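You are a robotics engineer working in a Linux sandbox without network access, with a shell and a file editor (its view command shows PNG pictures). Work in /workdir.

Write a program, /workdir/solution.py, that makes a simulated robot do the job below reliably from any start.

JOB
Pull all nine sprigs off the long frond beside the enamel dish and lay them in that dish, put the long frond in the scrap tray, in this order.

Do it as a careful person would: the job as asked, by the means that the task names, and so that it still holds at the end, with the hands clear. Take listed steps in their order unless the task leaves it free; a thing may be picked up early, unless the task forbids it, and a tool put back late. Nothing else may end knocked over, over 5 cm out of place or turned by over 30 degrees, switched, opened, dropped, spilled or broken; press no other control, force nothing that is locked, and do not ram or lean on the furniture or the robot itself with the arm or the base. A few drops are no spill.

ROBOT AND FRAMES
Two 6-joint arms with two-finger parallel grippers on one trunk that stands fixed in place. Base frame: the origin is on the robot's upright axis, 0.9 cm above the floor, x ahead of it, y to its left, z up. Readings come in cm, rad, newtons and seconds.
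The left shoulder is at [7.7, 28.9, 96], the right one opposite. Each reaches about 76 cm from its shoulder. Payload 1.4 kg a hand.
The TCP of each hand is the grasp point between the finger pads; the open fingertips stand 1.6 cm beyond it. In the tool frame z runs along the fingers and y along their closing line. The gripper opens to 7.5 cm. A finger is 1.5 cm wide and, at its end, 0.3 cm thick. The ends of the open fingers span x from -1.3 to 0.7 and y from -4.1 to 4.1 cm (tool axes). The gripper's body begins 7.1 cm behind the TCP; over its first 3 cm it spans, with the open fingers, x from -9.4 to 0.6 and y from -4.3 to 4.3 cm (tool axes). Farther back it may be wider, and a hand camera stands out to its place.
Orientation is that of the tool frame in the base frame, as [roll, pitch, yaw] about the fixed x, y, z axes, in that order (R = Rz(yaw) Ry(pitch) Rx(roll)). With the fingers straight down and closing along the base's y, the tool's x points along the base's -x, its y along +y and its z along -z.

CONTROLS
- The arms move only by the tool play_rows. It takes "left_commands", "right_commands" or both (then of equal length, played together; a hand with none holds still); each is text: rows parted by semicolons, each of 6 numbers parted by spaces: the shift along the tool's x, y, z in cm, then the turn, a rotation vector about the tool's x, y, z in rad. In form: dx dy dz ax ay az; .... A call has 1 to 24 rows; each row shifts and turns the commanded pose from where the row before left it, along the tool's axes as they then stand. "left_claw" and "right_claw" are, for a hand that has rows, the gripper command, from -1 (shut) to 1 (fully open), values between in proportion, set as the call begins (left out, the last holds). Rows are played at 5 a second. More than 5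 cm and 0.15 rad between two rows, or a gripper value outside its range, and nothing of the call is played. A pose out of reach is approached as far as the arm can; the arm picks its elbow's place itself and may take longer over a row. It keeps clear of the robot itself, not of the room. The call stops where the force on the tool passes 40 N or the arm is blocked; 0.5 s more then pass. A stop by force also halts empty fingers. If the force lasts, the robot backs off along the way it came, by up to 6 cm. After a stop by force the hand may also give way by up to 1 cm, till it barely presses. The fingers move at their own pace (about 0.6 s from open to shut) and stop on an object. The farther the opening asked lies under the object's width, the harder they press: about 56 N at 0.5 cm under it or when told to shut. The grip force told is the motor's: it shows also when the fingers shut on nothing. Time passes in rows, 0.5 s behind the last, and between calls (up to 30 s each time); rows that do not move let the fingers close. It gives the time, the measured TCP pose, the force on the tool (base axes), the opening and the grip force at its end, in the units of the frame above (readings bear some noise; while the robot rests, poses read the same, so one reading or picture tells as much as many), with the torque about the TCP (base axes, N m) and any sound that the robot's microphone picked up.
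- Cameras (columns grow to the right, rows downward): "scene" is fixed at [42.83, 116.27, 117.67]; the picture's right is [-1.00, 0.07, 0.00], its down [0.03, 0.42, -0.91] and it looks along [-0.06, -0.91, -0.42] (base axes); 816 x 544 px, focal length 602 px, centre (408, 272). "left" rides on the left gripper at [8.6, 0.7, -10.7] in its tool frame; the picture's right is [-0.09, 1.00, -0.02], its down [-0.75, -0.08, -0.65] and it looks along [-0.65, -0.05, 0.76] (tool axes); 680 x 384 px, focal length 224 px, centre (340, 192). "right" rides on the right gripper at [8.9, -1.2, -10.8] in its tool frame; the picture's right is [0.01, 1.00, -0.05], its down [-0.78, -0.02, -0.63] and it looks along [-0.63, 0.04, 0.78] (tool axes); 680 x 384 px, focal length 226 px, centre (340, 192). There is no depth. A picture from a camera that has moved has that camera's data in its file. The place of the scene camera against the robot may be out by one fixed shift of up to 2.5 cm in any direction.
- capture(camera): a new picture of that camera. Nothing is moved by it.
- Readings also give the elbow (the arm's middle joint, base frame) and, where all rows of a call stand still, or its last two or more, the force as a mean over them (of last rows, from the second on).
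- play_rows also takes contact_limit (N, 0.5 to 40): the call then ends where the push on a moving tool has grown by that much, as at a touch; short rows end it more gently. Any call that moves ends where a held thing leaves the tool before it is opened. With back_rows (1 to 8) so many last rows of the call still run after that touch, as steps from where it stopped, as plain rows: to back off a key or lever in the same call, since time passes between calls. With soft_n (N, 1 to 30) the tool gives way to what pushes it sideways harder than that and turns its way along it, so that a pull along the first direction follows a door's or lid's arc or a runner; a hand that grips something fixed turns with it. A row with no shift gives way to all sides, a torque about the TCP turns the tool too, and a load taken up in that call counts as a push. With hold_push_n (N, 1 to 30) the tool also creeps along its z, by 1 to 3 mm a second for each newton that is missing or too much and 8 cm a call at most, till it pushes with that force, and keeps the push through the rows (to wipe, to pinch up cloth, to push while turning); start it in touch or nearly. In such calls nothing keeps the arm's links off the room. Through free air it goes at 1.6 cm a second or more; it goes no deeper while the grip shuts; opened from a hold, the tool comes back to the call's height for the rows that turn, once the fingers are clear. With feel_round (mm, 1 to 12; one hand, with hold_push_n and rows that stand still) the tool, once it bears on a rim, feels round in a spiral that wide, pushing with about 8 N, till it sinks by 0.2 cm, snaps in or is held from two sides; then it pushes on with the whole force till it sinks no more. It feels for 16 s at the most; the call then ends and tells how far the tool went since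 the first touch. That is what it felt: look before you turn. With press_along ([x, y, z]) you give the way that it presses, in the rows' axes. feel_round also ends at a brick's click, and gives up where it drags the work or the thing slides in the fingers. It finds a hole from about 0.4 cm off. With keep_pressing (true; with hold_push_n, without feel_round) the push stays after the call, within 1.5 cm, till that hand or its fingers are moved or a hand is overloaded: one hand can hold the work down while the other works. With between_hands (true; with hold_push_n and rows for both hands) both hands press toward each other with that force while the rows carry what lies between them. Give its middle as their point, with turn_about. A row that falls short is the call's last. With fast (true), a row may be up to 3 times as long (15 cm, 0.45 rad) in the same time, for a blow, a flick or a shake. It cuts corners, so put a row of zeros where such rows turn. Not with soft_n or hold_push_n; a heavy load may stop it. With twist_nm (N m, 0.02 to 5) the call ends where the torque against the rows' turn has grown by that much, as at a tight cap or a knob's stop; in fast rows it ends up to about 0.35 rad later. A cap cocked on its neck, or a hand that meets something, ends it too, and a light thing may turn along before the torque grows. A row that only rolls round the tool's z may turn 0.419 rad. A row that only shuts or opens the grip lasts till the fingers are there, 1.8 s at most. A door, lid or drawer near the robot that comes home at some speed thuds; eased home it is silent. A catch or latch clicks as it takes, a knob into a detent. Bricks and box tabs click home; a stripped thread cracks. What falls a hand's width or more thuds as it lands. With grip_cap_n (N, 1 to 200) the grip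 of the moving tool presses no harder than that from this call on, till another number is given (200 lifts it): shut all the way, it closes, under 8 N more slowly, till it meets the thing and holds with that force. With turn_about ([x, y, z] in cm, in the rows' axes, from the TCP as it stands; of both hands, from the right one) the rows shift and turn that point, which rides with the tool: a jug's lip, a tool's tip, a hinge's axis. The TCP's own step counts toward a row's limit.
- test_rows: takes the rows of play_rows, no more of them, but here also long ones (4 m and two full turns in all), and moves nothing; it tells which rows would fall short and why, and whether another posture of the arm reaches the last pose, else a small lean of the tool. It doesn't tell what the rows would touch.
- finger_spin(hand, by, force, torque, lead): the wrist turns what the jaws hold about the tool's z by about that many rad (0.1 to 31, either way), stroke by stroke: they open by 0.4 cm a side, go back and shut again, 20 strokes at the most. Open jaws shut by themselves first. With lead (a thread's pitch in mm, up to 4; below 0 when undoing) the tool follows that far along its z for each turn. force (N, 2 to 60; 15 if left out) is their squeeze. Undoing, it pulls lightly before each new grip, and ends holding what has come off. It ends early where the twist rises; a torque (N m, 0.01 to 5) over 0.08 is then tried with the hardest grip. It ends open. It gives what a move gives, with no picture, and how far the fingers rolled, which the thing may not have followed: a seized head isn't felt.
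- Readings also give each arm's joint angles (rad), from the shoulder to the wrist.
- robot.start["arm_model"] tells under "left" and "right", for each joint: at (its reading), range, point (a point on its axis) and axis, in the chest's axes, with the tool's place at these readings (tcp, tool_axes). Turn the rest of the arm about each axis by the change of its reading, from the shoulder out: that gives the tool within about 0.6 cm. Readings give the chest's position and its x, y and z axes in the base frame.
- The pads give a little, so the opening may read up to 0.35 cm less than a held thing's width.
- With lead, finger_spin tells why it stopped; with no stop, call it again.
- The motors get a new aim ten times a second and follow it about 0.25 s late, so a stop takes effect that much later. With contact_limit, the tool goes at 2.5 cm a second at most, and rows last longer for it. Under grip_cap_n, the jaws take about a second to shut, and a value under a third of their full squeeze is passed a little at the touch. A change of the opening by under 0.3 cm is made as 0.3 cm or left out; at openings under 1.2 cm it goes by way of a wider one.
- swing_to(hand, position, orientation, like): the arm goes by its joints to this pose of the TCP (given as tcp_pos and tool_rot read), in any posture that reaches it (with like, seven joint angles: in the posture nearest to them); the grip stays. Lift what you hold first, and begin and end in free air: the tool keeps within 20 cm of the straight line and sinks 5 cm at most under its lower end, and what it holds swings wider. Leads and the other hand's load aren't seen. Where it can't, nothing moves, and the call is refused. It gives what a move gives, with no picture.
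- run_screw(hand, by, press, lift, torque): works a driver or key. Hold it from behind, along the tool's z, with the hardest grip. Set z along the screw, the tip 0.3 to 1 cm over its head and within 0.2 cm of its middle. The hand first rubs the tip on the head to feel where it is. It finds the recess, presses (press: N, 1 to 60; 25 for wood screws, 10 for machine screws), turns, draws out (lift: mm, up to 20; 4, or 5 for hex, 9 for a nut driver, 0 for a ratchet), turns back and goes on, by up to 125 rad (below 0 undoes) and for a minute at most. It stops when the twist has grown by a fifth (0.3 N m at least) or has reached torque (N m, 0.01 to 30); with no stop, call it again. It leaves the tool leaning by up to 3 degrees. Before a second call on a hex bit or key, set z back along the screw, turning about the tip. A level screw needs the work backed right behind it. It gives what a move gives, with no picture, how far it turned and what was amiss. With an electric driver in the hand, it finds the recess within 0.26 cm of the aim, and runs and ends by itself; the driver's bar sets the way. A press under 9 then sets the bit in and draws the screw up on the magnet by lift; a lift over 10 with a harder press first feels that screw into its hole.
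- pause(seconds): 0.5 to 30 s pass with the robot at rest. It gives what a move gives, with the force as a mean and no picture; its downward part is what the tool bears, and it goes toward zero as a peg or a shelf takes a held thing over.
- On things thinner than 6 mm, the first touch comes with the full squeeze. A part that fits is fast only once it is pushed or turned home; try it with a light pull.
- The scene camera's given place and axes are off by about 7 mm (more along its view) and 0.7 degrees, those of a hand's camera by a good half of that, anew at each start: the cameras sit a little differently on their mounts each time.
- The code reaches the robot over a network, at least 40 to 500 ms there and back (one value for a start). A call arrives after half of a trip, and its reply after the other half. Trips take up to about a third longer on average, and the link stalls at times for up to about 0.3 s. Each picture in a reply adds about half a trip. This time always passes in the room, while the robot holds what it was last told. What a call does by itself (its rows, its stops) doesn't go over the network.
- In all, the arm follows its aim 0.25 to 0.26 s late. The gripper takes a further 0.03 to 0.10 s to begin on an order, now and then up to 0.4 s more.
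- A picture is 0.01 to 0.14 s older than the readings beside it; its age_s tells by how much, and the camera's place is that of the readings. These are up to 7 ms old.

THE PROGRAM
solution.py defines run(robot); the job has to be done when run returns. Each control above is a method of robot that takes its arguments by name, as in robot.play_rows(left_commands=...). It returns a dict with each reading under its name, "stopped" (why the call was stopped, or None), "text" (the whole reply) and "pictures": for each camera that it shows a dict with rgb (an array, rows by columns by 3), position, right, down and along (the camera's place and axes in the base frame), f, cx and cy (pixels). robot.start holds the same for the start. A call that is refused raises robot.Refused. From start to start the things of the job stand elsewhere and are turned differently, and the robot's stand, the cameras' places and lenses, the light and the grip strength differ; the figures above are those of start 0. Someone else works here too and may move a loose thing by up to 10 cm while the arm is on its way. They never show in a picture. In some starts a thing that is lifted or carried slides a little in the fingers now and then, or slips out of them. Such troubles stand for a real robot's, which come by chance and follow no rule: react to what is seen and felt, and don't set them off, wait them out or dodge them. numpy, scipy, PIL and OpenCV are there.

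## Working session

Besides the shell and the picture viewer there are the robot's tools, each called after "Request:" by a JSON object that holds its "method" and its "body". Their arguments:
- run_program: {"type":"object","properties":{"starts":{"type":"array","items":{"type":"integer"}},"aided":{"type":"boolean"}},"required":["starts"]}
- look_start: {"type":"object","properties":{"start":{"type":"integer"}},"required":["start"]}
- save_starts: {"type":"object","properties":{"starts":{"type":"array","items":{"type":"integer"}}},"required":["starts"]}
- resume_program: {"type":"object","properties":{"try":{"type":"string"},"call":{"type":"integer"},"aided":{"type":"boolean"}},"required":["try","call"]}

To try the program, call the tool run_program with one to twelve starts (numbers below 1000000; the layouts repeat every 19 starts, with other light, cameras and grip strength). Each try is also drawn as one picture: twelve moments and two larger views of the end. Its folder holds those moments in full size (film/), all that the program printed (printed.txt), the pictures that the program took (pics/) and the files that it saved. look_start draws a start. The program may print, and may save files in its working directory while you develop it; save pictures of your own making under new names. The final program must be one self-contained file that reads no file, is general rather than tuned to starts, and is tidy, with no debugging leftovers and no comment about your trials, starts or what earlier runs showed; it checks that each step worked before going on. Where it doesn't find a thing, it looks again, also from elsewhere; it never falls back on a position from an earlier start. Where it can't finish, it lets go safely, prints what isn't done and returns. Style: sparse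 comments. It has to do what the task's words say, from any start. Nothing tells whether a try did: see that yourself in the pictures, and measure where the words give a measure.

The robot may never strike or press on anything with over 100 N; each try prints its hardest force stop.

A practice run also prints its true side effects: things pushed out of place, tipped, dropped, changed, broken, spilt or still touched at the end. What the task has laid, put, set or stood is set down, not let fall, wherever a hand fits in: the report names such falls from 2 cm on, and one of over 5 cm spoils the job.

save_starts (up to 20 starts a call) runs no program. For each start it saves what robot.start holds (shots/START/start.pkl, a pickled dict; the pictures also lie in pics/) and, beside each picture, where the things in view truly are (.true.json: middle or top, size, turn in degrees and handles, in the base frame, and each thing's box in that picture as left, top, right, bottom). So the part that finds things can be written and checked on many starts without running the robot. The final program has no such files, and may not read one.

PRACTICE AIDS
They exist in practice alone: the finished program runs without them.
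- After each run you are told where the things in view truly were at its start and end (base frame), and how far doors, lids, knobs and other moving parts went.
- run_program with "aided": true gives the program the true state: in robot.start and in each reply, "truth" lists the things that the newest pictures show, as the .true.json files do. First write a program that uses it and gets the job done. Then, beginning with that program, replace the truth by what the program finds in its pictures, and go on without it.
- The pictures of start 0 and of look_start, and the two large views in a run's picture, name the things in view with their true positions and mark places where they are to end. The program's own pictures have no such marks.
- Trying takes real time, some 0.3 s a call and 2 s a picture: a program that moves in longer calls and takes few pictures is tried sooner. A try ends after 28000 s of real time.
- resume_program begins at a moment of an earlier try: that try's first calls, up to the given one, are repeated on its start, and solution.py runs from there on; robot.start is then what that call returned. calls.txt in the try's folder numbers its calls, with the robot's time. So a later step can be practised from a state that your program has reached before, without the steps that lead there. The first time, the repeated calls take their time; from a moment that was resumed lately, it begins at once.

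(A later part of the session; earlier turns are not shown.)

```bash
cd /workdir; cat parts/p6*
```

```text
# ---------------------------------------------------------------- the job

SPRIG_GRIP, FIRST_STEM_GRIP, STEM_GRIP = 1.5, 7, 45
SPRIG_PULL = 2.4
# How far the frond may be from its expected pose: along, across, up; roll, pitch, yaw.
SLIGHT_DOUBT = np.array([0.8, 0.8, 0.5, 0.05, 0.03, 0.04])
WIDE_DOUBT = np.array([2.0, 2.0, 2.0, 0.15, 0.1, 0.1])
# Which of these a picture of the bare stem can tell.
FROM_ABOVE, FROM_BEHIND, FROM_ASIDE = np.maximum([[1, 1, 0, 0, 0, 1], [0, 1, 0, 0, 0, 1], [1, 1, 0, 0, 1, 0]], 0.02)
MOST_STEPS, MOST_SETBACKS_IN_A_ROW, MOST_TRIES, MOST_SEARCHES = 70, 5, 3, 6


class Job:
    def __init__(self, robot):
        self.left, self.right = Arm(robot, "left"), Arm(robot, "right")
        self.left.other, self.right.other = self.right, self.left
        self.site = Site()
        self.dish, self.tray = self.site.dish, self.site.tray
        self.frond = self.holder = self.placing = self.seat = self.load = None
        self.attached = list(range(len(SPRIG_ROOTS)))
        self.tries, self.times_missed = np.zeros((2, len(SPRIG_ROOTS)))
        self.laid = self.setbacks = self.searches = 0
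        self.located = self.gathered = False

    @property
    def bench(self):
        return self.dish.pose.p[2]

    @property
    def frond_pose(self):
        """While a hand holds the frond, its placing is kept in that hand's frame."""
        return self.holder.pose @ self.placing if self.holder else self.placing

    @property
    def scrapped(self):
        if self.holder or not (self.gathered and self.located):
            return False
        ends = (self.tray.pose.inverse @ self.placing)(STEM_ENDS)
        return self.tray.edge_distance(ends).max() < 0 and ends[:, 2].max() < self.tray.height / 2

    def set_frond(self, pose, holder):
        self.holder, self.placing = holder, holder.pose.inverse @ pose if holder else pose

    def check_hold(self):
        if self.holder and self.holder.empty:
            self.set_frond(self.holder.last_full @ self.placing, None)
            raise Setback("the frond slipped out of the hand")

    # ---- finding things

    def find_dish(self):
        arm, heights = self.left, (71, 73, 75, 77, 79)
        pose = None if self.setbacks else self.dish.find(arm.look(), heights)
        for y in (10, 35, -10):
            pose = pose or self.dish.find(arm.look_at([45, y, 75], 0, 36), heights)
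        if pose is None:
            raise Setback("the dish wasn't found")
        views = arm.calibrate([arm.look_at(pose.p, yaw, height + 2 * self.setbacks)
                               for yaw, height in ((-0.7, 26), (0, 30), (0.5, 26))])
        poses = [self.dish.find(view, heights) for view in views]
        if None in poses:
            raise Setback("the dish wasn't seen from every side")
        skew, self.dish.pose = wrist_skew(views, poses)
        arm.skew = arm.skew + skew
        note("dish", truth_error(self.dish.pose, name="enamel dish"))  #dbg

    def find_tray(self):
        arm, height = self.left, 30 + 2 * self.setbacks
        for beyond in (41, 52, 30):
            self.tray.pose = self.tray.find(arm.look_at(self.dish.pose.p + [0, beyond, 0], 0, height + 3), [self.bench])
            if self.tray.pose and self.tray.follow(arm.look_at(self.tray.pose.p, self.tray.pose.yaw - np.pi / 2, height)):
                note("tray", truth_error(self.tray.pose, name="scrap tray"))  #dbg
                return
        self.tray.pose = None
        raise Setback("the scrap tray wasn't found")

    def search_frond(self, near):
        """Rough pose of the lying frond, and the arm that looks at it."""
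        for aside in (0, -13, 13, -30, 30):
            spot = lifted(near[:2] + [0, aside], self.bench)
            arm = self.left if spot[1] > 0 and self.frond else self.right
            if abs(arm.other.pose.p[1] - spot[1]) < 35:
                arm.other.park(self.bench + 20)
            view = arm.look_at(spot, 0, 30 + 2 * self.setbacks, 0.4)
            if self.frond:
                self.follow_nearer_vessel(view)
            self.dish.mark_clutter(view)
            rough = spot_frond(view, spot, self.attached, self.placing and self.placing.yaw)
            if rough:
                return rough, arm
        raise Setback("the frond wasn't found")

    def learn_frond(self):
        rough, arm = self.search_frond(self.dish.pose.p - [0, 40, 0])
        middle = rough([18, 0, 0])
        rough = spot_frond(arm.look_at(middle, rough.yaw - 1.0, 28), middle, self.attached)
        if rough is None:
            raise Setback("the frond wasn't found")
        stations = ((0, (5, 16, 26, 36)), (-np.pi / 2, (31, 13)), (-np.pi, (35, 25, 15, 4)))
        views = [arm.look_at(rough([along, 0, 0]), rough.yaw + turn, 20, 0.4)
                 for turn, places in stations for along in places]
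        self.frond = Frond(arm.calibrate(views), rough)
        arm.skew = arm.skew + self.frond.skew
        self.set_frond(self.frond.pose, None)
        self.located = True
        row = self.tray.pose.p - middle
        self.site.strip = Pose.level(self.dish.pose.p, np.arctan2(row[1], row[0]))
        self.site.near_end = self.site.strip.inverse(self.frond.pose.p)[0]
        note("learnt", truth_error(self.frond.pose))  #dbg

    def locate_frond(self):
        self.placing, arm = self.search_frond(self.placing(STEM_MIDDLE))
        view = arm.look_at(self.placing(STEM_MIDDLE), self.placing.yaw % np.pi - np.pi / 2, 26)
        self.follow_nearer_vessel(view)
        for _ in range(2):
            if self.attached:
                self.sight_frond(view, WIDE_DOUBT)
            else:
                self.sight_stem(view, WIDE_DOUBT * FROM_ABOVE)
                self.placing = self.site.resting_pose(self.placing)
        self.located = True
        note("located", truth_error(self.placing), "in tray frame", (self.tray.pose.inverse @ self.placing)([[0, 0, 0], [33, 0, 0]]).ravel(), "tray", truth_error(self.tray.pose, name="scrap tray"))  #dbg

    def sight(self, view, doubt, guesses, least_fit):
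        """Bring the frond's pose up to date from a picture; guesses are lists of the sprigs that it may have."""
        self.check_hold()
        about = self.placing.inverse(FINGERTIP) if self.holder else STEM_MIDDLE
        for sprigs in guesses:
            pose, fit = self.frond.track(view, self.frond_pose, sprigs, about, doubt)
            note("    sight", fit, "x", self.frond.last[0][:3], np.degrees(self.frond.last[0][3:]).round(1), truth_error(pose), "tilt", np.degrees(pose.R[2, :2]).round(1))  #dbg
            if fit > least_fit:
                return self.set_frond(pose, self.holder)
        raise Setback("the frond isn't where it was expected")

    def sight_stem(self, view, doubt):
        self.dish.mark_clutter(view)
        self.sight(view, doubt, [[]], 0.55)

    def sight_frond(self, view, doubt=SLIGHT_DOUBT, least_fit=0.6):
        self.dish.mark_clutter(view)
        guesses = [self.attached] + [self.sprigs_seen(view)] * bool(self.holder)
        self.sight(view, doubt * (1 if guesses[-1] else FROM_ABOVE), guesses, least_fit)
        seen = self.sprigs_seen(view)
        self.times_missed += 1
        self.times_missed[seen] = 0
        popped_unasked = self.left.pops + len(self.attached) > len(SPRIG_ROOTS)
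        in_doubt = [sprig for sprig in self.attached if self.times_missed[sprig] < 3 and not popped_unasked]
        if seen != self.attached: note("ATTACHED", self.attached, "->", seen, in_doubt, self.frond.leafiness(view, self.frond_pose))  #dbg
        self.attached = sorted({*seen, *in_doubt})

    def sprigs_seen(self, view):
        return [sprig for sprig, leafy in enumerate(self.frond.leafiness(view, self.frond_pose))
                if (not leafy < 0.1 if sprig in self.attached else leafy > 0.25 and self.tries[sprig] < MOST_TRIES)]

    def follow_nearer_vessel(self, view):
        min(self.dish, self.tray, key=lambda vessel: np.linalg.norm(vessel.pose.p - view.tool.p)).follow(view)

    def follow_dish(self, arm, view):
        """Keep up with the dish; if it has gone from the picture, look from higher up."""
        if not self.dish.follow(view):
            for aside in (0, 12, -12):
                if self.dish.follow(arm.look_at(self.dish.pose.p + [0, aside, 0], 0, 28)):
                    raise Setback("the dish was moved")
            raise Setback("the dish wasn't found")

    def survey(self):
        """Draw the frond back, and look over it and the dish from above."""
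        self.draw_back()
        view = self.left.look_at(self.dish.pose([-15, 1, 0]), self.site.strip.yaw - 1.7, 33, 0.44)
        self.follow_dish(self.left, view)
        self.dish.take_stock(view)
        self.check_hold()
        try:
            self.sight_frond(view)
        except Setback:
            if self.setbacks < 1 and self.attached:
                self.sight_frond(self.holder.look(), WIDE_DOUBT)
                self.sight_frond(view)
            elif len(self.attached) > 2:
                raise
        return view

    # ---- handling the frond

    def line_up(self, arm, grasp, above, within):
        """Bring the hand to a height over a grasp on the frond, by its own camera."""
        goal = (self.frond_pose @ grasp.tool).shifted(above * UP)
        # A lying frond may have been pushed along, so that one pair of sprigs passes for the next.
        least_fit = 0.86 - 0.04 * self.setbacks if self.attached and not self.holder else 0.6
        for _ in range(5):
            arm.settle(goal, within=0.68 * within)
            if arm is self.left and grasp.width < 1:
                self.sight_stem(arm.look(), SLIGHT_DOUBT * FROM_BEHIND)
            else:
                self.sight_frond(arm.look(), least_fit=least_fit)
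            goal = (self.frond_pose @ grasp.tool).shifted(above * UP)
            miss = goal.inverse(arm.pose(FINGERTIP)) - FINGERTIP
            note("   line_up", above, miss, np.degrees(rotvec(goal.R.T @ arm.pose.R)).round(1))  #dbg
            if abs(miss[1]) < within and np.linalg.norm(miss) < 2.5 * within:
                return goal
        raise Setback(f"the {arm.side} hand didn't come into line")

    def close_in(self, arm, grasp, above=0.0):
        expected = self.frond_pose(grasp.tips)
        goal = self.line_up(arm, grasp, 3.6 - above, 0.6)
        droop = (expected - self.frond_pose(grasp.tips))[2]
        if self.holder and droop > 0.6:
            self.holder.shift(droop * UP)
            goal = self.line_up(arm, grasp, 3.6, 0.6)
        arm.settle(goal, within=0.2, tries=2)
        self.line_up(arm, grasp, above, 0.15)

    def grip_stem(self, arm):
        pose = self.frond_pose
        if not 0.1 < arm.grip(FIRST_STEM_GRIP) < 1.0:
            raise Setback(f"the {arm.side} hand missed the stem")
        note("   width", arm.opening)  #dbg
        return pose

    def pick_up_frond(self):
        pose, self.located = self.frond_pose, False
        options = [(grasp.cost + 10, self.right, grasp) for grasp in butt_grasps()]
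        if not self.attached:
            options += [(grasp.cost + 5 * (not self.site.is_clear((pose @ grasp.tool).shifted(UP), grasp.opening)),
                         self.left, grasp) for grasp in middle_grasps() if self.left.slack(pose @ grasp.tool) > 0
                        and self.site.plan_scrapping(self.left, grasp.tool)]
        options = [(cost, arm, grasp) for cost, arm, grasp in options if arm.slack((pose @ grasp.tool).shifted(2 * UP)) > 0.03]
        if not options:
            raise Setback("the frond is out of reach")
        _, arm, grasp = min(options, key=lambda option: option[0])
        note("pick", arm.side, grasp.tips, grasp.tool.R[:, 2])  #dbg
        if np.linalg.norm(arm.other.pose.p - pose(grasp.tips)) < 45:
            arm.other.park(self.bench + 20)
        arm.move((pose @ grasp.tool).shifted(6 * UP))
        arm.open(grasp.opening)
        self.close_in(arm, grasp, 0.4)
        arm.touch_down((self.frond_pose @ grasp.tool).p[2] - 0.6)
        self.set_frond(self.grip_stem(arm), arm)
        self.seat = grasp.tool
        tip_up = -0.03 * bool(self.attached) * pose.R[:, 1]
        arm.move(arm.aim.turned(tip_up, arm.aim(FINGERTIP)).shifted(1.5 * UP), 3)
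        arm.grip(STEM_GRIP)
        arm.shift(max(self.bench + CARRY_HEIGHT - self.frond_pose(grasp.tips * [1, 0, 0])[2], 0) * UP)
        self.sight_frond(arm.look())

    def carry_frond(self, pose):
        """Level the frond at the new height where it is, then take it there; going ahead, its tip is kept high."""
        now, hold = self.frond_pose, self.placing.inverse
        level = Pose.level(lifted(now.p[:2], pose.p[2]), now.yaw)
        if now([[0, 0, 0], [STEM_LENGTH, 8, 0], [STEM_LENGTH, -8, 0]])[:, 2].min() < pose.p[2] - 0.7:
            self.holder.settle(level @ hold, within=0.3, tries=2)
        if now.inverse(pose.p)[0] > 2:
            raised = Pose(0.6 * UP, rot([0, -0.06, 0])) @ hold
            self.holder.move(pose @ raised, 12, [level @ raised] * 2)
        self.holder.settle(pose @ hold, 12, within=0.3, tries=2)

    def draw_back(self, through=None):
        """Take the frond away from the dish; given a spot, the stem keeps running through that."""
        if self.holder is not self.right:
            return
        now, hold = self.frond_pose, self.placing.inverse
        spots = [self.dish.pose([-17, 0, 0])] + [through] * (through is not None)
        rest = self.site.plan_rest(self.holder, hold, spots)
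        if through is not None:
            way = [Pose.level(butt, np.arctan2(*(through - butt)[1::-1])) @ hold
                   if np.linalg.norm(through - butt) < STEM_LENGTH + 6 else rest @ hold
                   for butt in np.linspace(now.p, rest.p, 11)[1:]]
            self.holder.move(way[-1], 12, [tool for tool in way if np.linalg.norm(tool.p - way[-1].p) > 1])
        elif np.linalg.norm(rest.p - now.p) > 4:
            self.carry_frond(rest)

    def plan_meeting(self, grasps, pull=None):
        return self.site.plan_meeting(self.holder, self.placing, self.seat, grasps, self.frond.outline(self.attached), pull)

    def meet(self, pose, grasp):
        """Bring the frond to a pose and the free hand over the grasp; who makes room goes first."""
        arm = self.holder.other
        note("MEET", arm.side, self.attached[-1:], "cost", grasp.cost, "at", self.dish.pose.inverse(pose(grasp.tips)), np.degrees(pose.yaw), "tips", grasp.tips, np.degrees(hand_yaw(grasp.tool)), grasp.tool.R[2, :2], "w", grasp.width, grasp.opening)  #dbg
        nearing = ((pose @ self.placing.inverse).p - self.holder.pose.p) @ (arm.pose.p - self.holder.pose.p) > 0
        tool = pose @ grasp.tool
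        over_tip = None
        if arm is self.left and grasp.width < 1:
            over_tip = arm.viewpoint(pose([STEM_LENGTH, 0, 0]), hand_yaw(tool), 23)
            beside = pose([STEM_LENGTH - 5, 6, 2])
            tool = hand_at(beside, min(pose.yaw - np.pi / 2, arm.bearing(beside) + 1.4), 0.6)
        if not nearing:
            self.carry_frond(pose)
        arm.settle(tool.shifted(7 * UP), 16, within=1.0, tries=1)
        arm.open(grasp.opening)
        if nearing:
            self.carry_frond(pose)
        if over_tip:
            self.sight_stem(arm.look(), WIDE_DOUBT * FROM_ASIDE)
            # Coming from the same side to the look and to the grasp takes up the joints' play alike.
            arm.move(over_tip, via=[over_tip.shifted(4 * pose.R[:, 0])])
            self.sight_stem(arm.look(), WIDE_DOUBT * FROM_ABOVE)
        self.close_in(arm, grasp)

    def hand_over(self, grasps):
        giver, taker = self.holder, self.holder.other
        plan = self.plan_meeting(grasps)
        if plan is None:
            raise Setback("the hands can't meet on the stem")
        _, pose, grasp = plan
        self.meet(pose, grasp)
        if self.setbacks:
            taker.shift(-0.7 * min(self.setbacks, 2) * UP)
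        pose = self.grip_stem(taker)
        taker.grip(STEM_GRIP)
        self.set_frond(pose, taker)
        self.seat = grasp.tool
        giver.open(3)
        giver.shift(8 * np.sign((giver.pose.p - taker.pose.p) @ pose.R[:, 0]) * pose.R[:, 0] + 7 * UP, 8)

    def take_butt_back(self):
        self.hand_over(air_grasps([2.1], (-0.85, -0.7)))

    # ---- sprigs

    def pluck(self):
        self.survey()
        if not self.attached:
            return
        arm, sprig = self.left, self.attached[-1]
        hull, others = self.frond.hulls[sprig], self.frond.outline(self.attached[:-1])
        points = np.vstack([self.frond.leaves[sprig], lifted(SPRIG_ROOTS[sprig], STEM_RADIUS)])
        grasps = edge_grasps(points, others, (0, -0.15, 0.15, -0.3, 0.3))
        plan = self.plan_meeting(grasps, SPRIG_PULL * SPRIG_DIRECTIONS[sprig])
        note("plan", sprig, plan and plan[0])  #dbg
        steep_hold = self.placing.R[2, 0] < 0.6
        if sprig < 6 and steep_hold and (plan is None or plan[0] > (3.5 if sprig < 4 else 13)):
            bare = max(self.frond.hulls[i][:, 0].max() for i in self.attached) + 5
            return self.hand_over(air_grasps([min(bare + more, STEM_LENGTH - 1.5) for more in (0, 3, 6, 9)], (0.3, 0.5)))
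        if plan is None:
            raise Setback("the hands can't meet at the next sprig")
        _, pose, grasp = plan
        self.meet(pose, grasp)
        if sprig not in self.attached:
            raise Setback("the next sprig is no longer on the frond")
        outward = self.frond_pose.R @ SPRIG_DIRECTIONS[sprig]
        away = squared(arm.aim).shifted(SPRIG_PULL * outward)
        self.pull_off(sprig, grasp, outward)
        self.load = arm, grasp, hull
        arm.move(away, 6, [Pose(lifted(away.p[:2], arm.aim.p[2]), arm.aim.R)])
        self.tries[sprig] = MOST_TRIES
        self.draw_back(self.frond_pose(grasp.tips * [1, -0.4, 0]))

    def pull_off(self, sprig, grasp, outward):
        """Pinch the sprig and lift it; if it doesn't pop off then, draw the hands apart till it does."""
        arm, pops = self.left, self.left.pops
        self.tries[sprig] += 1
        pulls = [(arm, 2 * UP), (arm, 3 * outward)] + [(self.holder, -1.5 * outward), (arm, UP / 2)] * 4
        done = 0  #dbg
        with contextlib.suppress(Setback):
            arm.grip(SPRIG_GRIP)
            width = arm.opening  #dbg
            for puller, pull in pulls:
                if arm.pops > pops or arm.empty or arm.pushing:
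                    break
                puller.shift(pull, 3)
                done += 1  #dbg
        note("   PULL", sprig, round(np.degrees(hand_yaw(grasp.tool))), round(float(grasp.width), 1), locals().get("width"), arm.opening, done, arm.pops - pops)  #dbg
        if arm.pops > pops or (arm.empty and self.tries[sprig] > 1):
            self.attached.remove(sprig)
        if arm.pops == pops or arm.empty:
            arm.open(grasp.opening)
            raise Setback("no sprig came away in the fingers")

    def lay(self):
        arm, grasp, hull = self.load

        def check_load():
            if arm.opening < 0.3:
                self.load = None
                raise Setback("a sprig slipped out of the hand")

        check_load()
        self.draw_back()
        if self.holder is None:
            arm.other.park(self.bench + 20)
        place = self.site.plan_laying(arm, grasp, hull)
        if place is None:
            raise Setback("no place in the dish is within reach")
        note("  LAY", place(FINGERTIP), np.degrees(hand_yaw(self.dish.pose @ place)), place.R[2, 2])  #dbg
        planned = self.dish.pose @ place
        if self.dish.edge_distance(self.dish.pose.inverse(arm.pose.p)) > -3.5:
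            arm.settle(hovering(squared(arm.aim), self.bench + CROSSING_HEIGHT), within=0.5, tries=1)
            arm.move(hovering(planned, self.bench + CROSSING_HEIGHT), 12)
        arm.settle(hovering(planned, self.bench + HOVER_HEIGHT), 12, within=0.6)
        self.follow_dish(arm, arm.look())
        tool = self.dish.pose @ place
        if np.linalg.norm(tool.p - planned.p) > 2.5:
            raise Setback("the dish was moved")
        arm.settle(hovering(tool, self.bench + HOVER_HEIGHT), within=0.35, tries=2)
        arm.shift((tool.p[2] - max(arm.aim.p[2], arm.pose.p[2])) * UP)
        check_load()
        note("   release", arm.pose.p - tool.p, arm.opening)  #dbg
        self.load = None
        self.laid += 1
        arm.open(max(arm.opening, grasp.width) + RELEASE)
        arm.move(hovering(arm.aim, self.bench + CROSSING_HEIGHT), 5)
        arm.open(FULL_OPENING)
        arm.shift(4 * UP, 8)

    def gather(self):
        """Look for a sprig that has come to lie outside the dish, and pick it up."""
        if self.holder is self.left:
            self.bring_stem()
        arm = self.holder.other
        if arm is self.left:
            view = self.survey()
        else:
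            view = arm.look_at(self.dish.pose.p, 0, 28, 0.42)
            self.follow_dish(arm, view)
        if self.attached:
            return
        leaves = self.site.stray_leaves(view, self.dish.pose.p, 21)
        for along in (-26, -46):
            if leaves is None and self.laid < len(SPRIG_ROOTS):
                spot = self.site.strip([along, 0, 0])
                view = arm.look_at(spot, 0, 28, 0.42) if arm is self.right else view
                leaves = self.site.stray_leaves(view, spot, 18)
        self.searches += 1
        if leaves is not None and self.searches < MOST_SEARCHES:
            if self.pick_up_sprig(arm, leaves):
                return
            if arm is self.left:
                return self.take_stem_over()
        if leaves is not None:
            print("Not done: a sprig outside the dish couldn't be picked up.")
        self.gathered = True

    def pick_up_sprig(self, arm, leaves):
        """False if the arm can't reach it."""
        bench = Pose(self.bench * UP)
        rim = bench.inverse(self.dish.pose(self.dish.edge))
        grasp = None
        for height in (10, 4.5, 4.5):
            hull, middle = convex(leaves[:, :2]), leaves[:, :2].mean(0)
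            points = bench.inverse(leaves)
            grasps = edge_grasps(points, rim, (0, -0.15, 0.15)) or edge_grasps(points, rim[:0])
            note("STRAY", arm.side, self.dish.pose.inverse(leaves.mean(0)), len(leaves), len(grasps))  #dbg
            grasps.sort(key=lambda way: way.cost + (3 * np.abs(way.tool.R - grasp.tool.R).max() if grasp else 0))
            grasp = next((way for way in grasps if arm.slack(bench @ way.tool) > 0.06
                          and self.site.is_clear((bench @ way.tool).shifted(3 * UP), way.opening)), None)
            if grasp is None:
                return False
            arm.open(grasp.opening)
            arm.settle((bench @ grasp.tool).shifted(height * UP), 12, within=0.3)
            leaves = self.site.stray_leaves(arm.look(), lifted(middle, self.bench), 4)
            if leaves is None:
                raise Setback("a loose sprig went out of sight")
        tool = bench @ grasp.tool
        on_rim = self.dish.edge_distance(self.dish.pose.inverse(tool.p)) < 2.5
        arm.settle(tool.shifted((3.5 if on_rim else 1.2) * UP), within=0.3, tries=1)
        arm.touch_down(tool.p[2])
        if arm.grip(SPRIG_GRIP) < 0.5:
            raise Setback("the fingers shut on no sprig")
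        self.load = arm, grasp, hull
        self.laid -= self.laid == len(SPRIG_ROOTS)
        arm.move(hovering(arm.aim, self.bench + CROSSING_HEIGHT), 6)
        return True

    # ---- the stem

    def take_stem_over(self):
        if self.setbacks > 1:
            self.survey()
        grasps = air_grasps(STEM_LENGTH / 2 + np.arange(0, 10, 3), (0.3, 0.15, 0.45))
        self.hand_over([grasp for grasp in grasps if self.site.plan_scrapping(self.left, grasp.tool)])

    def bring_stem(self):
        """Carry the stem to where the camera sees the tray's near end; gives the tool's pose in the tray."""
        arm, hold, strip = self.left, self.placing.inverse, self.site.strip
        place = self.site.plan_scrapping(arm, hold)
        if place is None:
            raise Setback("the scrap tray is out of reach")
        self.right.park(self.bench + 20)
        short = (self.tray.pose @ place).shifted(strip.R @ [-14, 0, 4.6])
        if np.linalg.norm(short.p - arm.pose.p) > 3:
            arm.settle(Pose(lifted(arm.pose.p[:2], short.p[2]), arm.aim.R), within=0.4, tries=2)
        for along, yaw in ((-6, -np.pi / 2), (6, -0.5)):
            turning = strip @ Pose.level([along, 5, 0], yaw) @ upright(hold)
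            if hand_yaw(turning) - hand_yaw(arm.pose) > 0.3 and strip.inverse(arm.pose.p)[0] < along:
                arm.move(Pose(lifted(turning.p[:2], short.p[2] + 0.4), turning.R), 12)
        arm.settle(short, 10, within=0.6, tries=1)
        self.check_hold()
        return place

    def scrap_stem(self):
        arm, place = self.left, self.bring_stem()
        planned = self.tray.pose @ place
        if not self.tray.follow(arm.look()):
            self.tray.follow(arm.look_at(self.tray.pose([-6, 0, 0]), self.tray.pose.yaw - 1.0, 34))
            raise Setback("the scrap tray wasn't where it was expected")
        note("tray", truth_error(self.tray.pose, name="scrap tray"), "stem", truth_error(self.frond_pose))  #dbg
        tool = self.tray.pose @ place
        if np.linalg.norm(tool.p - planned.p) > 3:
            raise Setback("the scrap tray was moved")
        arm.settle(tool.shifted(4.6 * UP), 10, within=0.25)
        arm.settle(tool.shifted(0.4 * UP), within=0.3, tries=1)
        arm.touch_down(tool.p[2] - 0.3)
        note("stem", truth_error(self.frond_pose))  #dbg
        self.check_hold()
        self.set_frond(self.frond_pose, None)
        arm.open(2.0)
        arm.shift(8 * UP, 8)

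    # ---- the order of work

    def next_step(self):
        if self.frond is None:
            return self.learn_frond if self.tray.pose else self.find_tray if self.dish.pose else self.find_dish
        if self.load:
            return self.lay
        if self.holder is None:
            return self.pick_up_frond if self.located else self.locate_frond
        if self.attached:
            return self.pluck if self.holder is self.right else self.take_butt_back
        if not self.gathered:
            return self.gather
        return self.scrap_stem if self.holder is self.left else self.take_stem_over

    def back_off(self):
        for arm in (self.left, self.right):
            laden = self.load and self.load[0] is arm
            rise = self.bench + (6 if laden else 14) - arm.pose.p[2] if self.dish.pose else 0
            if arm is not self.holder and rise > 1:
                if not laden:
                    arm.open(max(arm.opening + 0.5, 2.5))
                arm.shift(rise * UP, 8)

    def work(self):
        for _ in range(MOST_STEPS):
            try:
                self.check_hold()
                if self.setbacks:
                    self.back_off()
                note("==", self.next_step().__name__)  #dbg
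                self.next_step()()
                self.setbacks = 0
            except Setback as setback:
                note("SETBACK", setback)  #dbg
                self.setbacks += 1
                if self.setbacks > MOST_SETBACKS_IN_A_ROW:
                    raise
            if self.scrapped:
                return
        raise Setback("too many steps had to be repeated")

    def let_go(self):
        """Set down whatever the hands hold, and take them clear."""
        self.back_off()
        with contextlib.suppress(Setback):
            self.draw_back()
        for arm in {self.holder, self.load and self.load[0]} - {None}:
            arm.shift(min(self.bench + 5.5 - arm.pose.p[2], 0) * UP)
            arm.touch_down(self.bench + 2)
            arm.open(arm.opening + 1.5)
        self.holder = self.load = None
        self.back_off()


def run(robot):
    job = Job(robot)
    STATE["job"] = job  #dbg
    try:
        job.work()
    except (Setback, robot.Refused) as trouble:
        note("FAILED", trouble)  #dbg
        sprigs = "" if job.gathered else "not all sprigs are in the dish, and "
        print(f"Not done: {sprigs}the frond isn't in the scrap tray ({trouble}).")
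        with contextlib.suppress(Setback, robot.Refused):
            job.let_go()
```

```bash
cd /workdir; cat parts/p1* parts/p2*
```

```text
"""Pull the sprigs off the frond, lay them in the enamel dish, put the stem in the scrap tray.

The right hand learns the frond's shape from several pictures and holds it by its butt just
over the dish. The left hand lines up on one sprig after another by its own camera, pulls it
off and lays it down; then it takes the bare stem over. Lengths are in cm, angles in rad.
"""
import contextlib
import itertools

import cv2
import numpy as np
from scipy import ndimage
from scipy.optimize import least_squares
from scipy.spatial.transform import Rotation

UP = np.array([0.0, 0.0, 1.0])
FINGERS_DOWN = np.diag([-1.0, 1.0, -1.0])
FULL_OPENING = 7.5
# Places in the tool frame.
FINGERTIP, FINGER_POINT = np.array([0.0, 0.0, 1.6]), np.array([0.7, 0.0, 1.6])
PAD, CAMERA, MOTOR = np.array([-0.4, 0.0, -0.2]), np.array([8.8, 0.0, -10.8]), np.array([-10.0, 0.0, -16.0])


class Setback(Exception):
    """A step did not work out."""


# ---------------------------------------------------------------- geometry

def unit(v):
    v = np.asarray(v, float)
    return v / (np.linalg.norm(v, axis=-1, keepdims=True) + 1e-12)


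def dot(a, b):
    return (a * b).sum(-1)


def wrap(angle):
    return (angle + np.pi) % (2 * np.pi) - np.pi


def heading(angle):
    return np.array([np.cos(angle), np.sin(angle), 0.0])


def rot(vector):
    return cv2.Rodrigues(np.array(vector, float))[0]


def rotvec(matrix):
    return Rotation.from_matrix(matrix).as_rotvec()


def lifted(xy, z=0.0):
    xy = np.asarray(xy, float)
    return np.concatenate([xy, np.full(xy.shape[:-1] + (1,), z)], -1)


def convex(xy):
    return cv2.convexHull(np.float32(xy))[:, 0].astype(float)


def plane_grid(x_range, y_range, per_cm, z=0.0):
    x, y = np.meshgrid(np.arange(*x_range, 1 / per_cm), np.arange(*y_range, 1 / per_cm))
    return np.dstack([x, y, np.full_like(x, z)])


def blur(image, sigma):
    return cv2.GaussianBlur(np.float32(image), (0, 0), sigma)


def disc(radius):
    return cv2.getStructuringElement(cv2.MORPH_ELLIPSE, (2 * int(round(radius)) + 1,) * 2)


def softened(residuals, scale):
    return residuals / np.sqrt(1 + (residuals / scale) ** 2)


class Pose:
    def __init__(self, p=(0.0, 0.0, 0.0), R=np.eye(3)):
        self.p, self.R = np.array(p, float), np.array(R, float)

    @staticmethod
    def level(p, yaw):
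        return Pose(p, rot(yaw * UP))

    def __call__(self, points):
        return np.asarray(points, float) @ self.R.T + self.p

    def __matmul__(self, other):
        return Pose(self(other.p), self.R @ other.R)

    @property
    def inverse(self):
        return Pose(-self.p @ self.R, self.R.T)

    @property
    def yaw(self):
        return np.arctan2(self.R[1, 0], self.R[0, 0])

    def shifted(self, by):
        return Pose(self.p + by, self.R)

    def turned(self, vector, about):
        turn = rot(vector)
        return Pose(about + turn @ (self.p - about), turn @ self.R)


def hand_at(spot, yaw, lean=0.0, side_lean=0.0, part=FINGERTIP):
    """Tool pose with a part of the hand at a spot and the camera looking toward yaw."""
    R = rot(yaw * UP) @ rot([side_lean, 0, 0]) @ rot([0, -lean, 0]) @ FINGERS_DOWN
    return Pose(spot - R @ part, R)


def squared(tool):
    """The tool rolled about its pads so that both fingers are at one height."""
    across = tool.R[:, 1]
    return tool.turned(np.cross(across, unit(across * [1, 1, 0])), tool(PAD))


def finger_points(tool, opening):
    return tool(FINGER_POINT + np.outer([-0.5, 0.5], [0, opening, 0]))


def hovering(tool, z):
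    return tool.shifted((z - tool(FINGER_POINT)[2]) * UP)


def hand_yaw(tool):
    return np.arctan2(-tool.R[1, 0] - tool.R[0, 1], tool.R[1, 1] - tool.R[0, 0])


def hand_path(start, goal, step, turn):
    """Poses along a straight line; the hand turns by way of facing ahead, as its wrist needs."""
    yaws = hand_yaw(start), hand_yaw(goal)
    first, last = (rot(-yaw * UP) @ pose.R for yaw, pose in zip(yaws, (start, goal)))
    tilt = rotvec(first.T @ last)
    angle = np.linalg.norm(first @ tilt + (yaws[1] - yaws[0]) * UP)
    count = int(np.ceil(max(np.linalg.norm(goal.p - start.p) / step, angle / turn, 1)))
    return [Pose(start.p + part * (goal.p - start.p), rot(yaw * UP) @ first @ rot(part * tilt))
            for part, yaw in zip(np.linspace(0, 1, count + 1), np.linspace(*yaws, count + 1))]


class HandShape:
    """Boxes in the tool frame round the fingers, body, wrist and camera."""

    BEHIND_FINGERS = slice(2, None)

    def __init__(self, opening):
        half = opening / 2
        boxes = np.array([
            [-3.0, 0.7, half + 0.9, -1.2, 1.0], [-6.0, 0.7, min(half + 2.0, 4.8), -4.0, -1.2],
            [-8.5, 0.7, min(half + 3.0, 4.8), -7.1, -4.0], [-9.5, 0.7, 4.6, -10.2, -7.1],
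            [-8.0, -0.8, 3.6, -15.0, -10.2], [-10.0, 1.2, 5.6, -28.0, -15.0],
            [7.0, 10.6, 2.6, -12.6, -9.0], [0.0, 7.0, 1.2, -12.5, -10.0]])
        self.low = np.c_[boxes[:, 0], -boxes[:, 2], boxes[:, 3]]
        self.high = np.c_[boxes[:, 1], boxes[:, 2], boxes[:, 4]]
        parts = np.array(list(itertools.product((0, 0.5, 1), repeat=3)))
        self.points = (self.low[:, None] + parts * (self.high - self.low)[:, None]).reshape(-1, 3)

    def distance(self, tool, points, boxes=slice(None)):
        local = tool.inverse(points)[:, None]
        outside = np.maximum(self.low[boxes] - local, local - self.high[boxes])
        inside = np.minimum(outside.max(-1), 0)
        return (np.linalg.norm(np.maximum(outside, 0), axis=-1) + inside).min()


class Chain:
    """Closed-form inverse kinematics of one arm."""

    LEAST_ELBOW = 0.70

    def __init__(self, start, side):
        model = start["arm_model"][side]
        chest = Pose(start["chest position"], np.array(start["chest axes"]).T)
        limits = np.array(model["range"], float)
        free = limits[:, 1] > limits[:, 0]
        self.low, self.high = limits[free].T.copy()
        self.low[2] = self.LEAST_ELBOW
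        points = chest(model["point"])[free]
        axes = (np.array(model["axis"], float) @ chest.R.T)[free]
        tool = chest @ Pose(model["tcp"], np.array(model["tool_axes"]).T)
        wrist = points[5] + axes[5] * dot(points[4] - points[5], axes[5])
        self.base = np.r_[points[0, :2], points[1, 2]]
        self.offset = np.linalg.norm(points[1] - self.base)
        self.links = np.linalg.norm(np.diff(np.vstack([points[1:4], wrist]), axis=0), axis=1)
        self.wrist = tool.inverse(wrist)
        _, _, pitch, _, sway = self.wrist_frame(tool.p, tool.R)
        self.signs = np.sign(dot(axes, np.array([UP, pitch, pitch, pitch, sway, -tool.R[:, 2]])))
        self.zero = 0.0
        self.zero = np.array(model["at"], float)[free] - self.joints(tool.p, tool.R)

    def wrist_frame(self, p, R):
        wrist = p + R @ self.wrist - self.base
        radial = unit(wrist * [1, 1, 0])
        pitch = np.cross(UP, radial)
        link = unit(R[..., 2] - pitch * dot(R[..., 2], pitch)[..., None])
        return wrist, radial, pitch, link, np.cross(link, pitch)

    def joints(self, p, R):
        wrist, radial, pitch, link, sway = self.wrist_frame(p, R)
        upper, fore, last = self.links
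        end = wrist - last * link
        out, up = dot(end, radial) - self.offset, end[..., 2]
        cosine = (out ** 2 + up ** 2 - upper ** 2 - fore ** 2) / (2 * upper * fore)
        elbow = np.arccos(np.clip(cosine, -1, 1)) - np.maximum(cosine - 1, 0)
        shoulder = np.arctan2(out, up) - np.arctan2(fore * np.sin(elbow), upper + fore * np.cos(elbow))
        return self.zero + self.signs * np.stack([
            np.arctan2(radial[..., 1], radial[..., 0]), shoulder, elbow,
            np.pi - np.arctan2(dot(link, radial), -link[..., 2]) - shoulder - elbow,
            np.arcsin(np.clip(dot(R[..., 2], pitch), -1, 1)),
            np.arctan2(-dot(sway, R[..., 1]), -dot(sway, R[..., 0]))], -1)

    def slack(self, p, R):
        """Angle left to the nearest joint limit or to the robot's chest; below zero the pose is out of reach."""
        q, camera, motor = self.joints(p, R), p + R @ CAMERA - self.base, p + R @ MOTOR - self.base
        off_chest = np.minimum(np.maximum(camera[..., 0] - 12, camera[..., 2] + 8.5), motor[..., 0] - 12) / 12
        return np.minimum(np.minimum(q - self.low, self.high - q).min(-1), off_chest)

    def drawn_in(self, pose):
        """The pose itself, or the nearest one toward the shoulder that is within reach."""
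        spots = pose.p + np.outer(np.arange(0, 16, 0.2), unit((self.base - pose.p) * [1, 1, 0]))
        return Pose(spots[(self.slack(spots, pose.R) > 0).argmax()], pose.R)

    def wrist_motor(self, p, R):
        """The end of the motor that sticks out from the wrist, away from the robot."""
        wrist, _, _, _, sway = self.wrist_frame(p, R)
        return self.base + wrist + 10 * sway

    def wrist_axes(self, tool):
        _, _, pitch, _, sway = self.wrist_frame(tool.p, tool.R)
        return np.array([pitch, sway, tool.R[:, 2]])


# ---------------------------------------------------------------- robot

MOST_ROWS = 24
MOST_PUSH = 8


def stated_camera(picture):
    axes = np.array([picture[name] for name in ("right", "down", "along")], float).T
    return Pose(picture["position"], Rotation.from_matrix(axes).as_matrix())


class View:
    """One picture with its camera, and colour measures balanced on the grey gripper."""

    def __init__(self, picture, camera, tool, opening, wrist_axes):
        self.picture, self.camera, self.tool = picture, camera, tool
        self.opening, self.wrist_axes = opening, wrist_axes
        self.f = float(picture["f"])
        self.centre = np.array([picture["cx"], picture["cy"]], float) - 0.5
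        self.rgb = np.asarray(picture["rgb"])  #dbg
        logs = np.log(blur(picture["rgb"], 0.6) + 8)
        self.light = logs @ np.float32([0.4, 0.4, 0.2])
        body = tool(plane_grid((-8.6, -7.4), (-2.5, 2.5), 4, 0.3)[..., ::-1])
        grey = np.nanmedian(self.sample(logs, body).reshape(-1, 3), 0)
        logs -= grey
        self.green = logs @ np.float32([-0.75, 1, -0.25])
        self.blue = logs @ np.float32([-0.6, -0.4, 1])
        self.leaf = np.clip((self.green - 0.08) / 0.26, 0, 1)
        ridge = cv2.morphologyEx(blur(self.green, 0.8), cv2.MORPH_TOPHAT, disc(9))
        self.stalk = np.clip((ridge - 0.04) / 0.08, 0, 1) * (cv2.dilate(self.green, disc(2)) < 0.29)
        self.clutter = np.zeros(self.leaf.shape, bool)
        dull = (np.abs(blur(self.green, 1)) < 0.12) & (np.abs(blur(self.blue, 1)) < 0.13)
        self.light -= grey.mean()
        dull &= self.light < 0.45
        self.near_hand = self.hand_outline()
        self.hidden = cv2.morphologyEx(np.uint8(dull), cv2.MORPH_OPEN, disc(1)) & self.near_hand

    def hand_outline(self):
        mask = np.zeros(self.light.shape, np.uint8)
        half = self.opening / 2
        parts = [list(itertools.product((-9.5, 1.0), (-6, 6), (-11.5, -6.6)))]
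        for side in (-1, 1):
            ends = itertools.product((-1.6, 1.1), (side * (half - 0.5), side * (half + 0.9)), (2.1,))
            roots = itertools.product((-9.5, 1.1), (side * (half - 0.5), side * (half + 4)), (-7.1,))
            parts.append(list(ends) + list(roots))
        for corners in parts:
            cv2.fillConvexPoly(mask, np.int32(convex(self.pixels(self.tool(corners)))), 1)
        return mask

    def pixels(self, points):
        local = self.camera.inverse(points)
        return self.centre + self.f * local[..., :2] / np.maximum(local[..., 2:], 0.05)

    def rays(self, pixels):
        return unit(lifted((pixels - self.centre) / self.f, 1.0) @ self.camera.R.T)

    def sample(self, image, points):
        """The image at a grid of points in the room; nan outside the picture."""
        return cv2.remap(np.float32(image), np.float32(self.pixels(points)), None,
                         cv2.INTER_LINEAR, borderValue=(np.nan,) * 4)

    def unhidden(self, image, margin=1):
        return np.where(cv2.dilate(self.hidden, disc(margin)) > 0, np.nan, image)

    def uncluttered(self, image, margin=1):
        return np.where(self.clutter, np.nan, self.unhidden(image, margin))


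class Arm:
    """Moves one arm in poses that allow for the measured skew of its wrist."""

    def __init__(self, robot, side):
        self.robot, self.side, self.other = robot, side, None
        self.chain = Chain(robot.start, side)
        self.skew = np.zeros(3)
        self.camera_shift = np.zeros(3)
        self.opening, self.last_full = FULL_OPENING, None
        self.pops = self.brushes = 0
        self.read(robot.start)
        self.command = self.reading
        self.mount = self.reading.inverse @ stated_camera(robot.start["pictures"][side])

    def read(self, reply):
        angles = reply[self.side + "_tool_rot"]
        self.reading = Pose(reply[self.side + "_tcp_pos"], Rotation.from_euler("xyz", angles).as_matrix())
        if not self.empty:
            self.last_full = self.pose
        self.opening = float(reply[self.side + "_gripper_width"])
        self.force = np.array(reply[self.side + "_contact_force"], float)
        self.pops += sum(line.count("pop") for line in reply["text"].splitlines() if line.startswith("heard:"))

    def skewed(self, pose, way=1):
        return pose.turned(way * self.skew @ self.chain.wrist_axes(pose), pose.p)

    @property
    def pose(self):
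        return self.skewed(self.reading)

    @property
    def empty(self):
        return self.opening < 0.1

    @property
    def pushing(self):
        return np.linalg.norm(self.force) > MOST_PUSH

    @property
    def aim(self):
        return self.skewed(self.command)

    def slack(self, pose):
        pose = self.skewed(pose, -1)
        return float(self.chain.slack(pose.p, pose.R))

    def bearing(self, spot):
        return np.arctan2(spot[1] - self.chain.base[1], spot[0] - self.chain.base[0])

    def play(self, rows, **options):
        text = "; ".join(" ".join(f"{value:.5f}" for value in row) for row in rows)
        reply = self.robot.play_rows(**{self.side + "_commands": text}, **options)
        self.read(reply)
        self.other.read(reply)
        for row in rows:
            self.command = self.command @ Pose(row[:3], rot(row[3:]))
        if "out of reach" in reply["text"] and not self.pushing:
            note("     SHORT", [line for line in reply["text"].splitlines() if "out of reach" in line][0][55:])  #dbg
            self.command = self.reading
        brushed = "leant on" in reply["text"]
        self.brushes += brushed
        if reply["stopped"]:
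            note("     SHORT", reply["stopped"])  #dbg
            self.command, self.other.command = self.reading, self.other.reading
            raise Setback(reply["stopped"])
        if brushed:
            raise Setback(f"the {self.side} arm brushed against something")

    def move(self, pose, speed=16.0, via=()):
        path = [self.command]
        for goal in (*via, pose):
            for waypoint in hand_path(path[-1], self.skewed(goal, -1), speed / 5, min(0.13, 0.012 * speed))[1:]:
                path += hand_path(path[-1], self.chain.drawn_in(waypoint), 4.5, 0.145)[1:]
        rows = [np.r_[(b.p - a.p) @ a.R, rotvec(a.R.T @ b.R)] for a, b in itertools.pairwise(path)]
        for first in range(0, len(rows), MOST_ROWS):
            self.play(rows[first:first + MOST_ROWS])
        if np.linalg.norm(self.reading.p - self.command.p) > 1.4: note("     SHORT", self.side, self.reading.p - self.command.p, self.slack(pose))  #dbg

    def shift(self, by, speed=6.0):
        self.move(self.aim.shifted(by), speed)

    def settle(self, pose, speed=6.0, within=0.12, tries=3):
        """Go to a pose and work off the lag that the joints' friction leaves."""
        if np.linalg.norm(pose.p - self.pose.p) > 1.5:
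            self.move(pose.shifted(0.25 * UP * (pose.p[2] > self.pose.p[2] - 1)), speed)
        for attempt in range(tries):
            miss = pose.p - self.pose.p
            turn = np.linalg.norm(rotvec(self.aim.R.T @ pose.R))
            if self.pushing or (np.abs(miss).max() < within and turn < 0.015):
                break
            lead = np.clip(self.aim.p + miss * (0.8 if attempt > 1 else 1) - pose.p, -2, 2)
            self.move(pose.shifted(lead), speed)
        if self.pushing:
            self.move(Pose(self.pose.p + unit(self.force), self.aim.R), speed)
            raise Setback(f"the {self.side} hand met something")

    def touch_down(self, deepest):
        """Sink in small steps till the hand stops following, then take the push off."""
        held_up = 0
        while self.command.p[2] > deepest - 1.2 and held_up < 2 and not self.pushing:
            before = self.reading.p[2]
            self.shift(-0.25 * UP)
            stuck = before - self.reading.p[2] < 0.07 and self.reading.p[2] - self.command.p[2] > 0.3
            held_up = held_up + 1 if stuck else 0
        self.shift((self.reading.p[2] - self.command.p[2] - 0.15) * UP)
        note("   touched", held_up == 2, self.reading.p[2] - deepest)  #dbg

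    def park(self, height):
        pose = hand_at(lifted(self.chain.base[:2] * [1, 1.3] + [28, 0], height), 0)
        if np.linalg.norm(pose.p - self.pose.p) > 3:
            self.move(pose)

    def open(self, width):
        claw = float(np.clip(2 * width / FULL_OPENING - 1, -1, 1))
        for _ in range(3):
            if abs(self.opening - min(width, FULL_OPENING)) > 0.3:
                self.play([np.zeros(6)], **{self.side + "_claw": claw})

    def grip(self, force):
        """Shut the jaws with that force; gives the opening once they have come to rest."""
        self.play([np.zeros(6)] * 4, grip_cap_n=force, **{self.side + "_claw": -1})
        for _ in range(3):
            before = self.opening
            self.play([np.zeros(6)] * 2)
            if abs(self.opening - before) < 0.12:
                break
        return self.opening

    def look(self):
        return self.view(self.robot.capture(camera=self.side)["pictures"][self.side])

    def calibrate(self, views):
        """Put the camera's mount right by the fingertips; gives the views anew."""
        shift = fingertip_shift(views)
        if shift is None or np.abs(self.camera_shift + shift).max() > 2:
            raise Setback(f"the {self.side} fingertips weren't made out")
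        self.camera_shift = self.camera_shift + shift
        note("   camera shift", self.side, self.camera_shift)  #dbg
        return [self.view(view.picture) for view in views]

    def view(self, picture):
        self.reading = stated_camera(picture) @ self.mount.inverse
        tool = self.pose
        camera = tool @ self.mount.shifted(self.camera_shift)
        return View(picture, camera, tool, self.opening, self.chain.wrist_axes(tool))

    def viewpoint(self, spot, yaw, height, ahead=0.35):
        """A reachable pose whose camera, that high over a spot, sees it that far off the tool's z."""
        bearing = self.bearing(spot)
        yaw = bearing + np.clip(wrap(yaw - bearing), -1.8, 1.8)
        for lean in np.arange(-0.15, 1.0, 0.05):
            R = rot(lean * heading(bearing - np.pi / 2)) @ rot(yaw * UP) @ FINGERS_DOWN
            ray = R @ [-np.sin(ahead), 0, np.cos(ahead)]
            pose = Pose(spot + ray * height / ray[2] - R @ CAMERA, R)
            if self.slack(pose) > 0.06:
                return pose
        return None

    def look_at(self, spot, yaw, height, ahead=0.35):
        pose = self.viewpoint(np.asarray(spot, float), yaw, height, ahead)
        if pose is not None:
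            self.move(pose)
        return self.look()
```

```bash
cd /workdir; ls runs | tail -30; ls dev; cat dev/n.sh dev/g.sh dev/m.sh; cat dev/ed.py; cat dev/build.py
```

```text
023_start84
023_start88
024_start84
025_start84
026_start84
027_start84
028_start84
029_start82
030_start101
030_start109
030_start110
030_start112
030_start113
030_start99
031_start101
031_start109
031_start110
031_start112
031_start114
031_start99
032_start109
033_start116
033_start118
033_start125
033_start128
033_start129
033_start132
034_start116
035_start132
036_start132
base.py
bowls.pkl
build.py
dense.py
e1.py
e10.py
e11.py
e12.py
e13.py
e14.py
e2.py
e3.py
e4.py
e5.py
e6.py
e7.py
e8.py
e9.py
ed.py
env.py
ev.py
exp_lib.py
g.sh
hdr.py
lag.py
m.sh
mock.py
mont.py
n.sh
reach.py
rect.py
see.py
sfm.py
snap.py
t1.py
t10.py
t11.py
t12.py
t13.py
t14.py
t15.py
t16.py
t17.py
t18.py
t19.py
t2.py
t20.py
t21.py
t22.py
t23.py
t24.py
t25.py
t26.py
t27.py
t28.py
t29.py
t3.py
t30.py
t31.py
t32.py
t33.py
t34.py
t35.py
t36.py
t37.py
t38.py
t39.py
t4.py
t40.py
t41.py
t42.py
t43.py
t44.py
t45.py
t5.py
t6.py
t7.py
t8.py
t9.py
top.py
wrap.py
#!/bin/bash
for r in "$@"; do echo "## $r"; grep -e SETBACK -e FAILED -e ATTACHED -e STRAY -e SHORT -e 'not seen' -e Trace -e snap $r/notes.txt | cut -c1-150 | head -${N:-14}; grep -e 'PULL' $r/notes.txt | sed -E 's/^\[([0-9]+) .*PULL /\1:s/' | tr '\n' ';'; echo; tail -1 $r/notes.txt; done
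#!/bin/bash
# notes between two calls
awk -v a=$2 -v b=$3 '{n=substr($1,2)+0} n>=a&&n<=b' runs/$1/notes.txt | sed 's/  */ /g; s/ [0-9]*s\]/]/; s/truetilt/T/' | cut -c1-${W:-150}
cd /workdir
(python3 dev/mock.py $1 0 1 2 3 4 5 6 7 8 9 > /tmp/m1 2>&1 &  python3 dev/mock.py $1 10 11 12 13 14 15 16 17 18 > /tmp/m2 2>&1; wait); cat /tmp/m1 /tmp/m2 | sed 's/pluck.frond-left:1.1[0-9]*//; s/learn_frond.bowl right:[-0-9.]*//' | cut -c1-230 | head -${H:-45}
def edit(name, *pairs):
    import glob
    p=glob.glob(f'/workdir/parts/{name}*')[0] if '/' not in name else name; s=open(p).read()
    for a,b in zip(pairs[::2],pairs[1::2]):
        if isinstance(a,tuple):
            i=s.index(a[0]); j=s.index(a[1],i); s=s[:i]+b+s[j:]
        else:
            assert s.count(a)==1,(s.count(a),a); s=s.replace(a,b)
    open(p,'w').write(s)
import sys, glob, re
mode = sys.argv[1] if len(sys.argv) > 1 else 'dev'
src = "".join(open(f).read().rstrip('\n') + "\n\n\n" for f in sorted(glob.glob('/workdir/parts/p*.py'))).rstrip('\n') + "\n"
if mode == 'final':
    src = "".join(l for l in src.splitlines(True) if not l.rstrip().endswith('#dbg'))
else:
    for f in sys.argv[2:]: src += "\n" + open(f).read()
    src += open('/workdir/dev/wrap.py').read()
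compile(src, 'solution.py', 'exec')
open('/workdir/solution.py', 'w').write(src)
print(len(src.splitlines()), 'lines')
```

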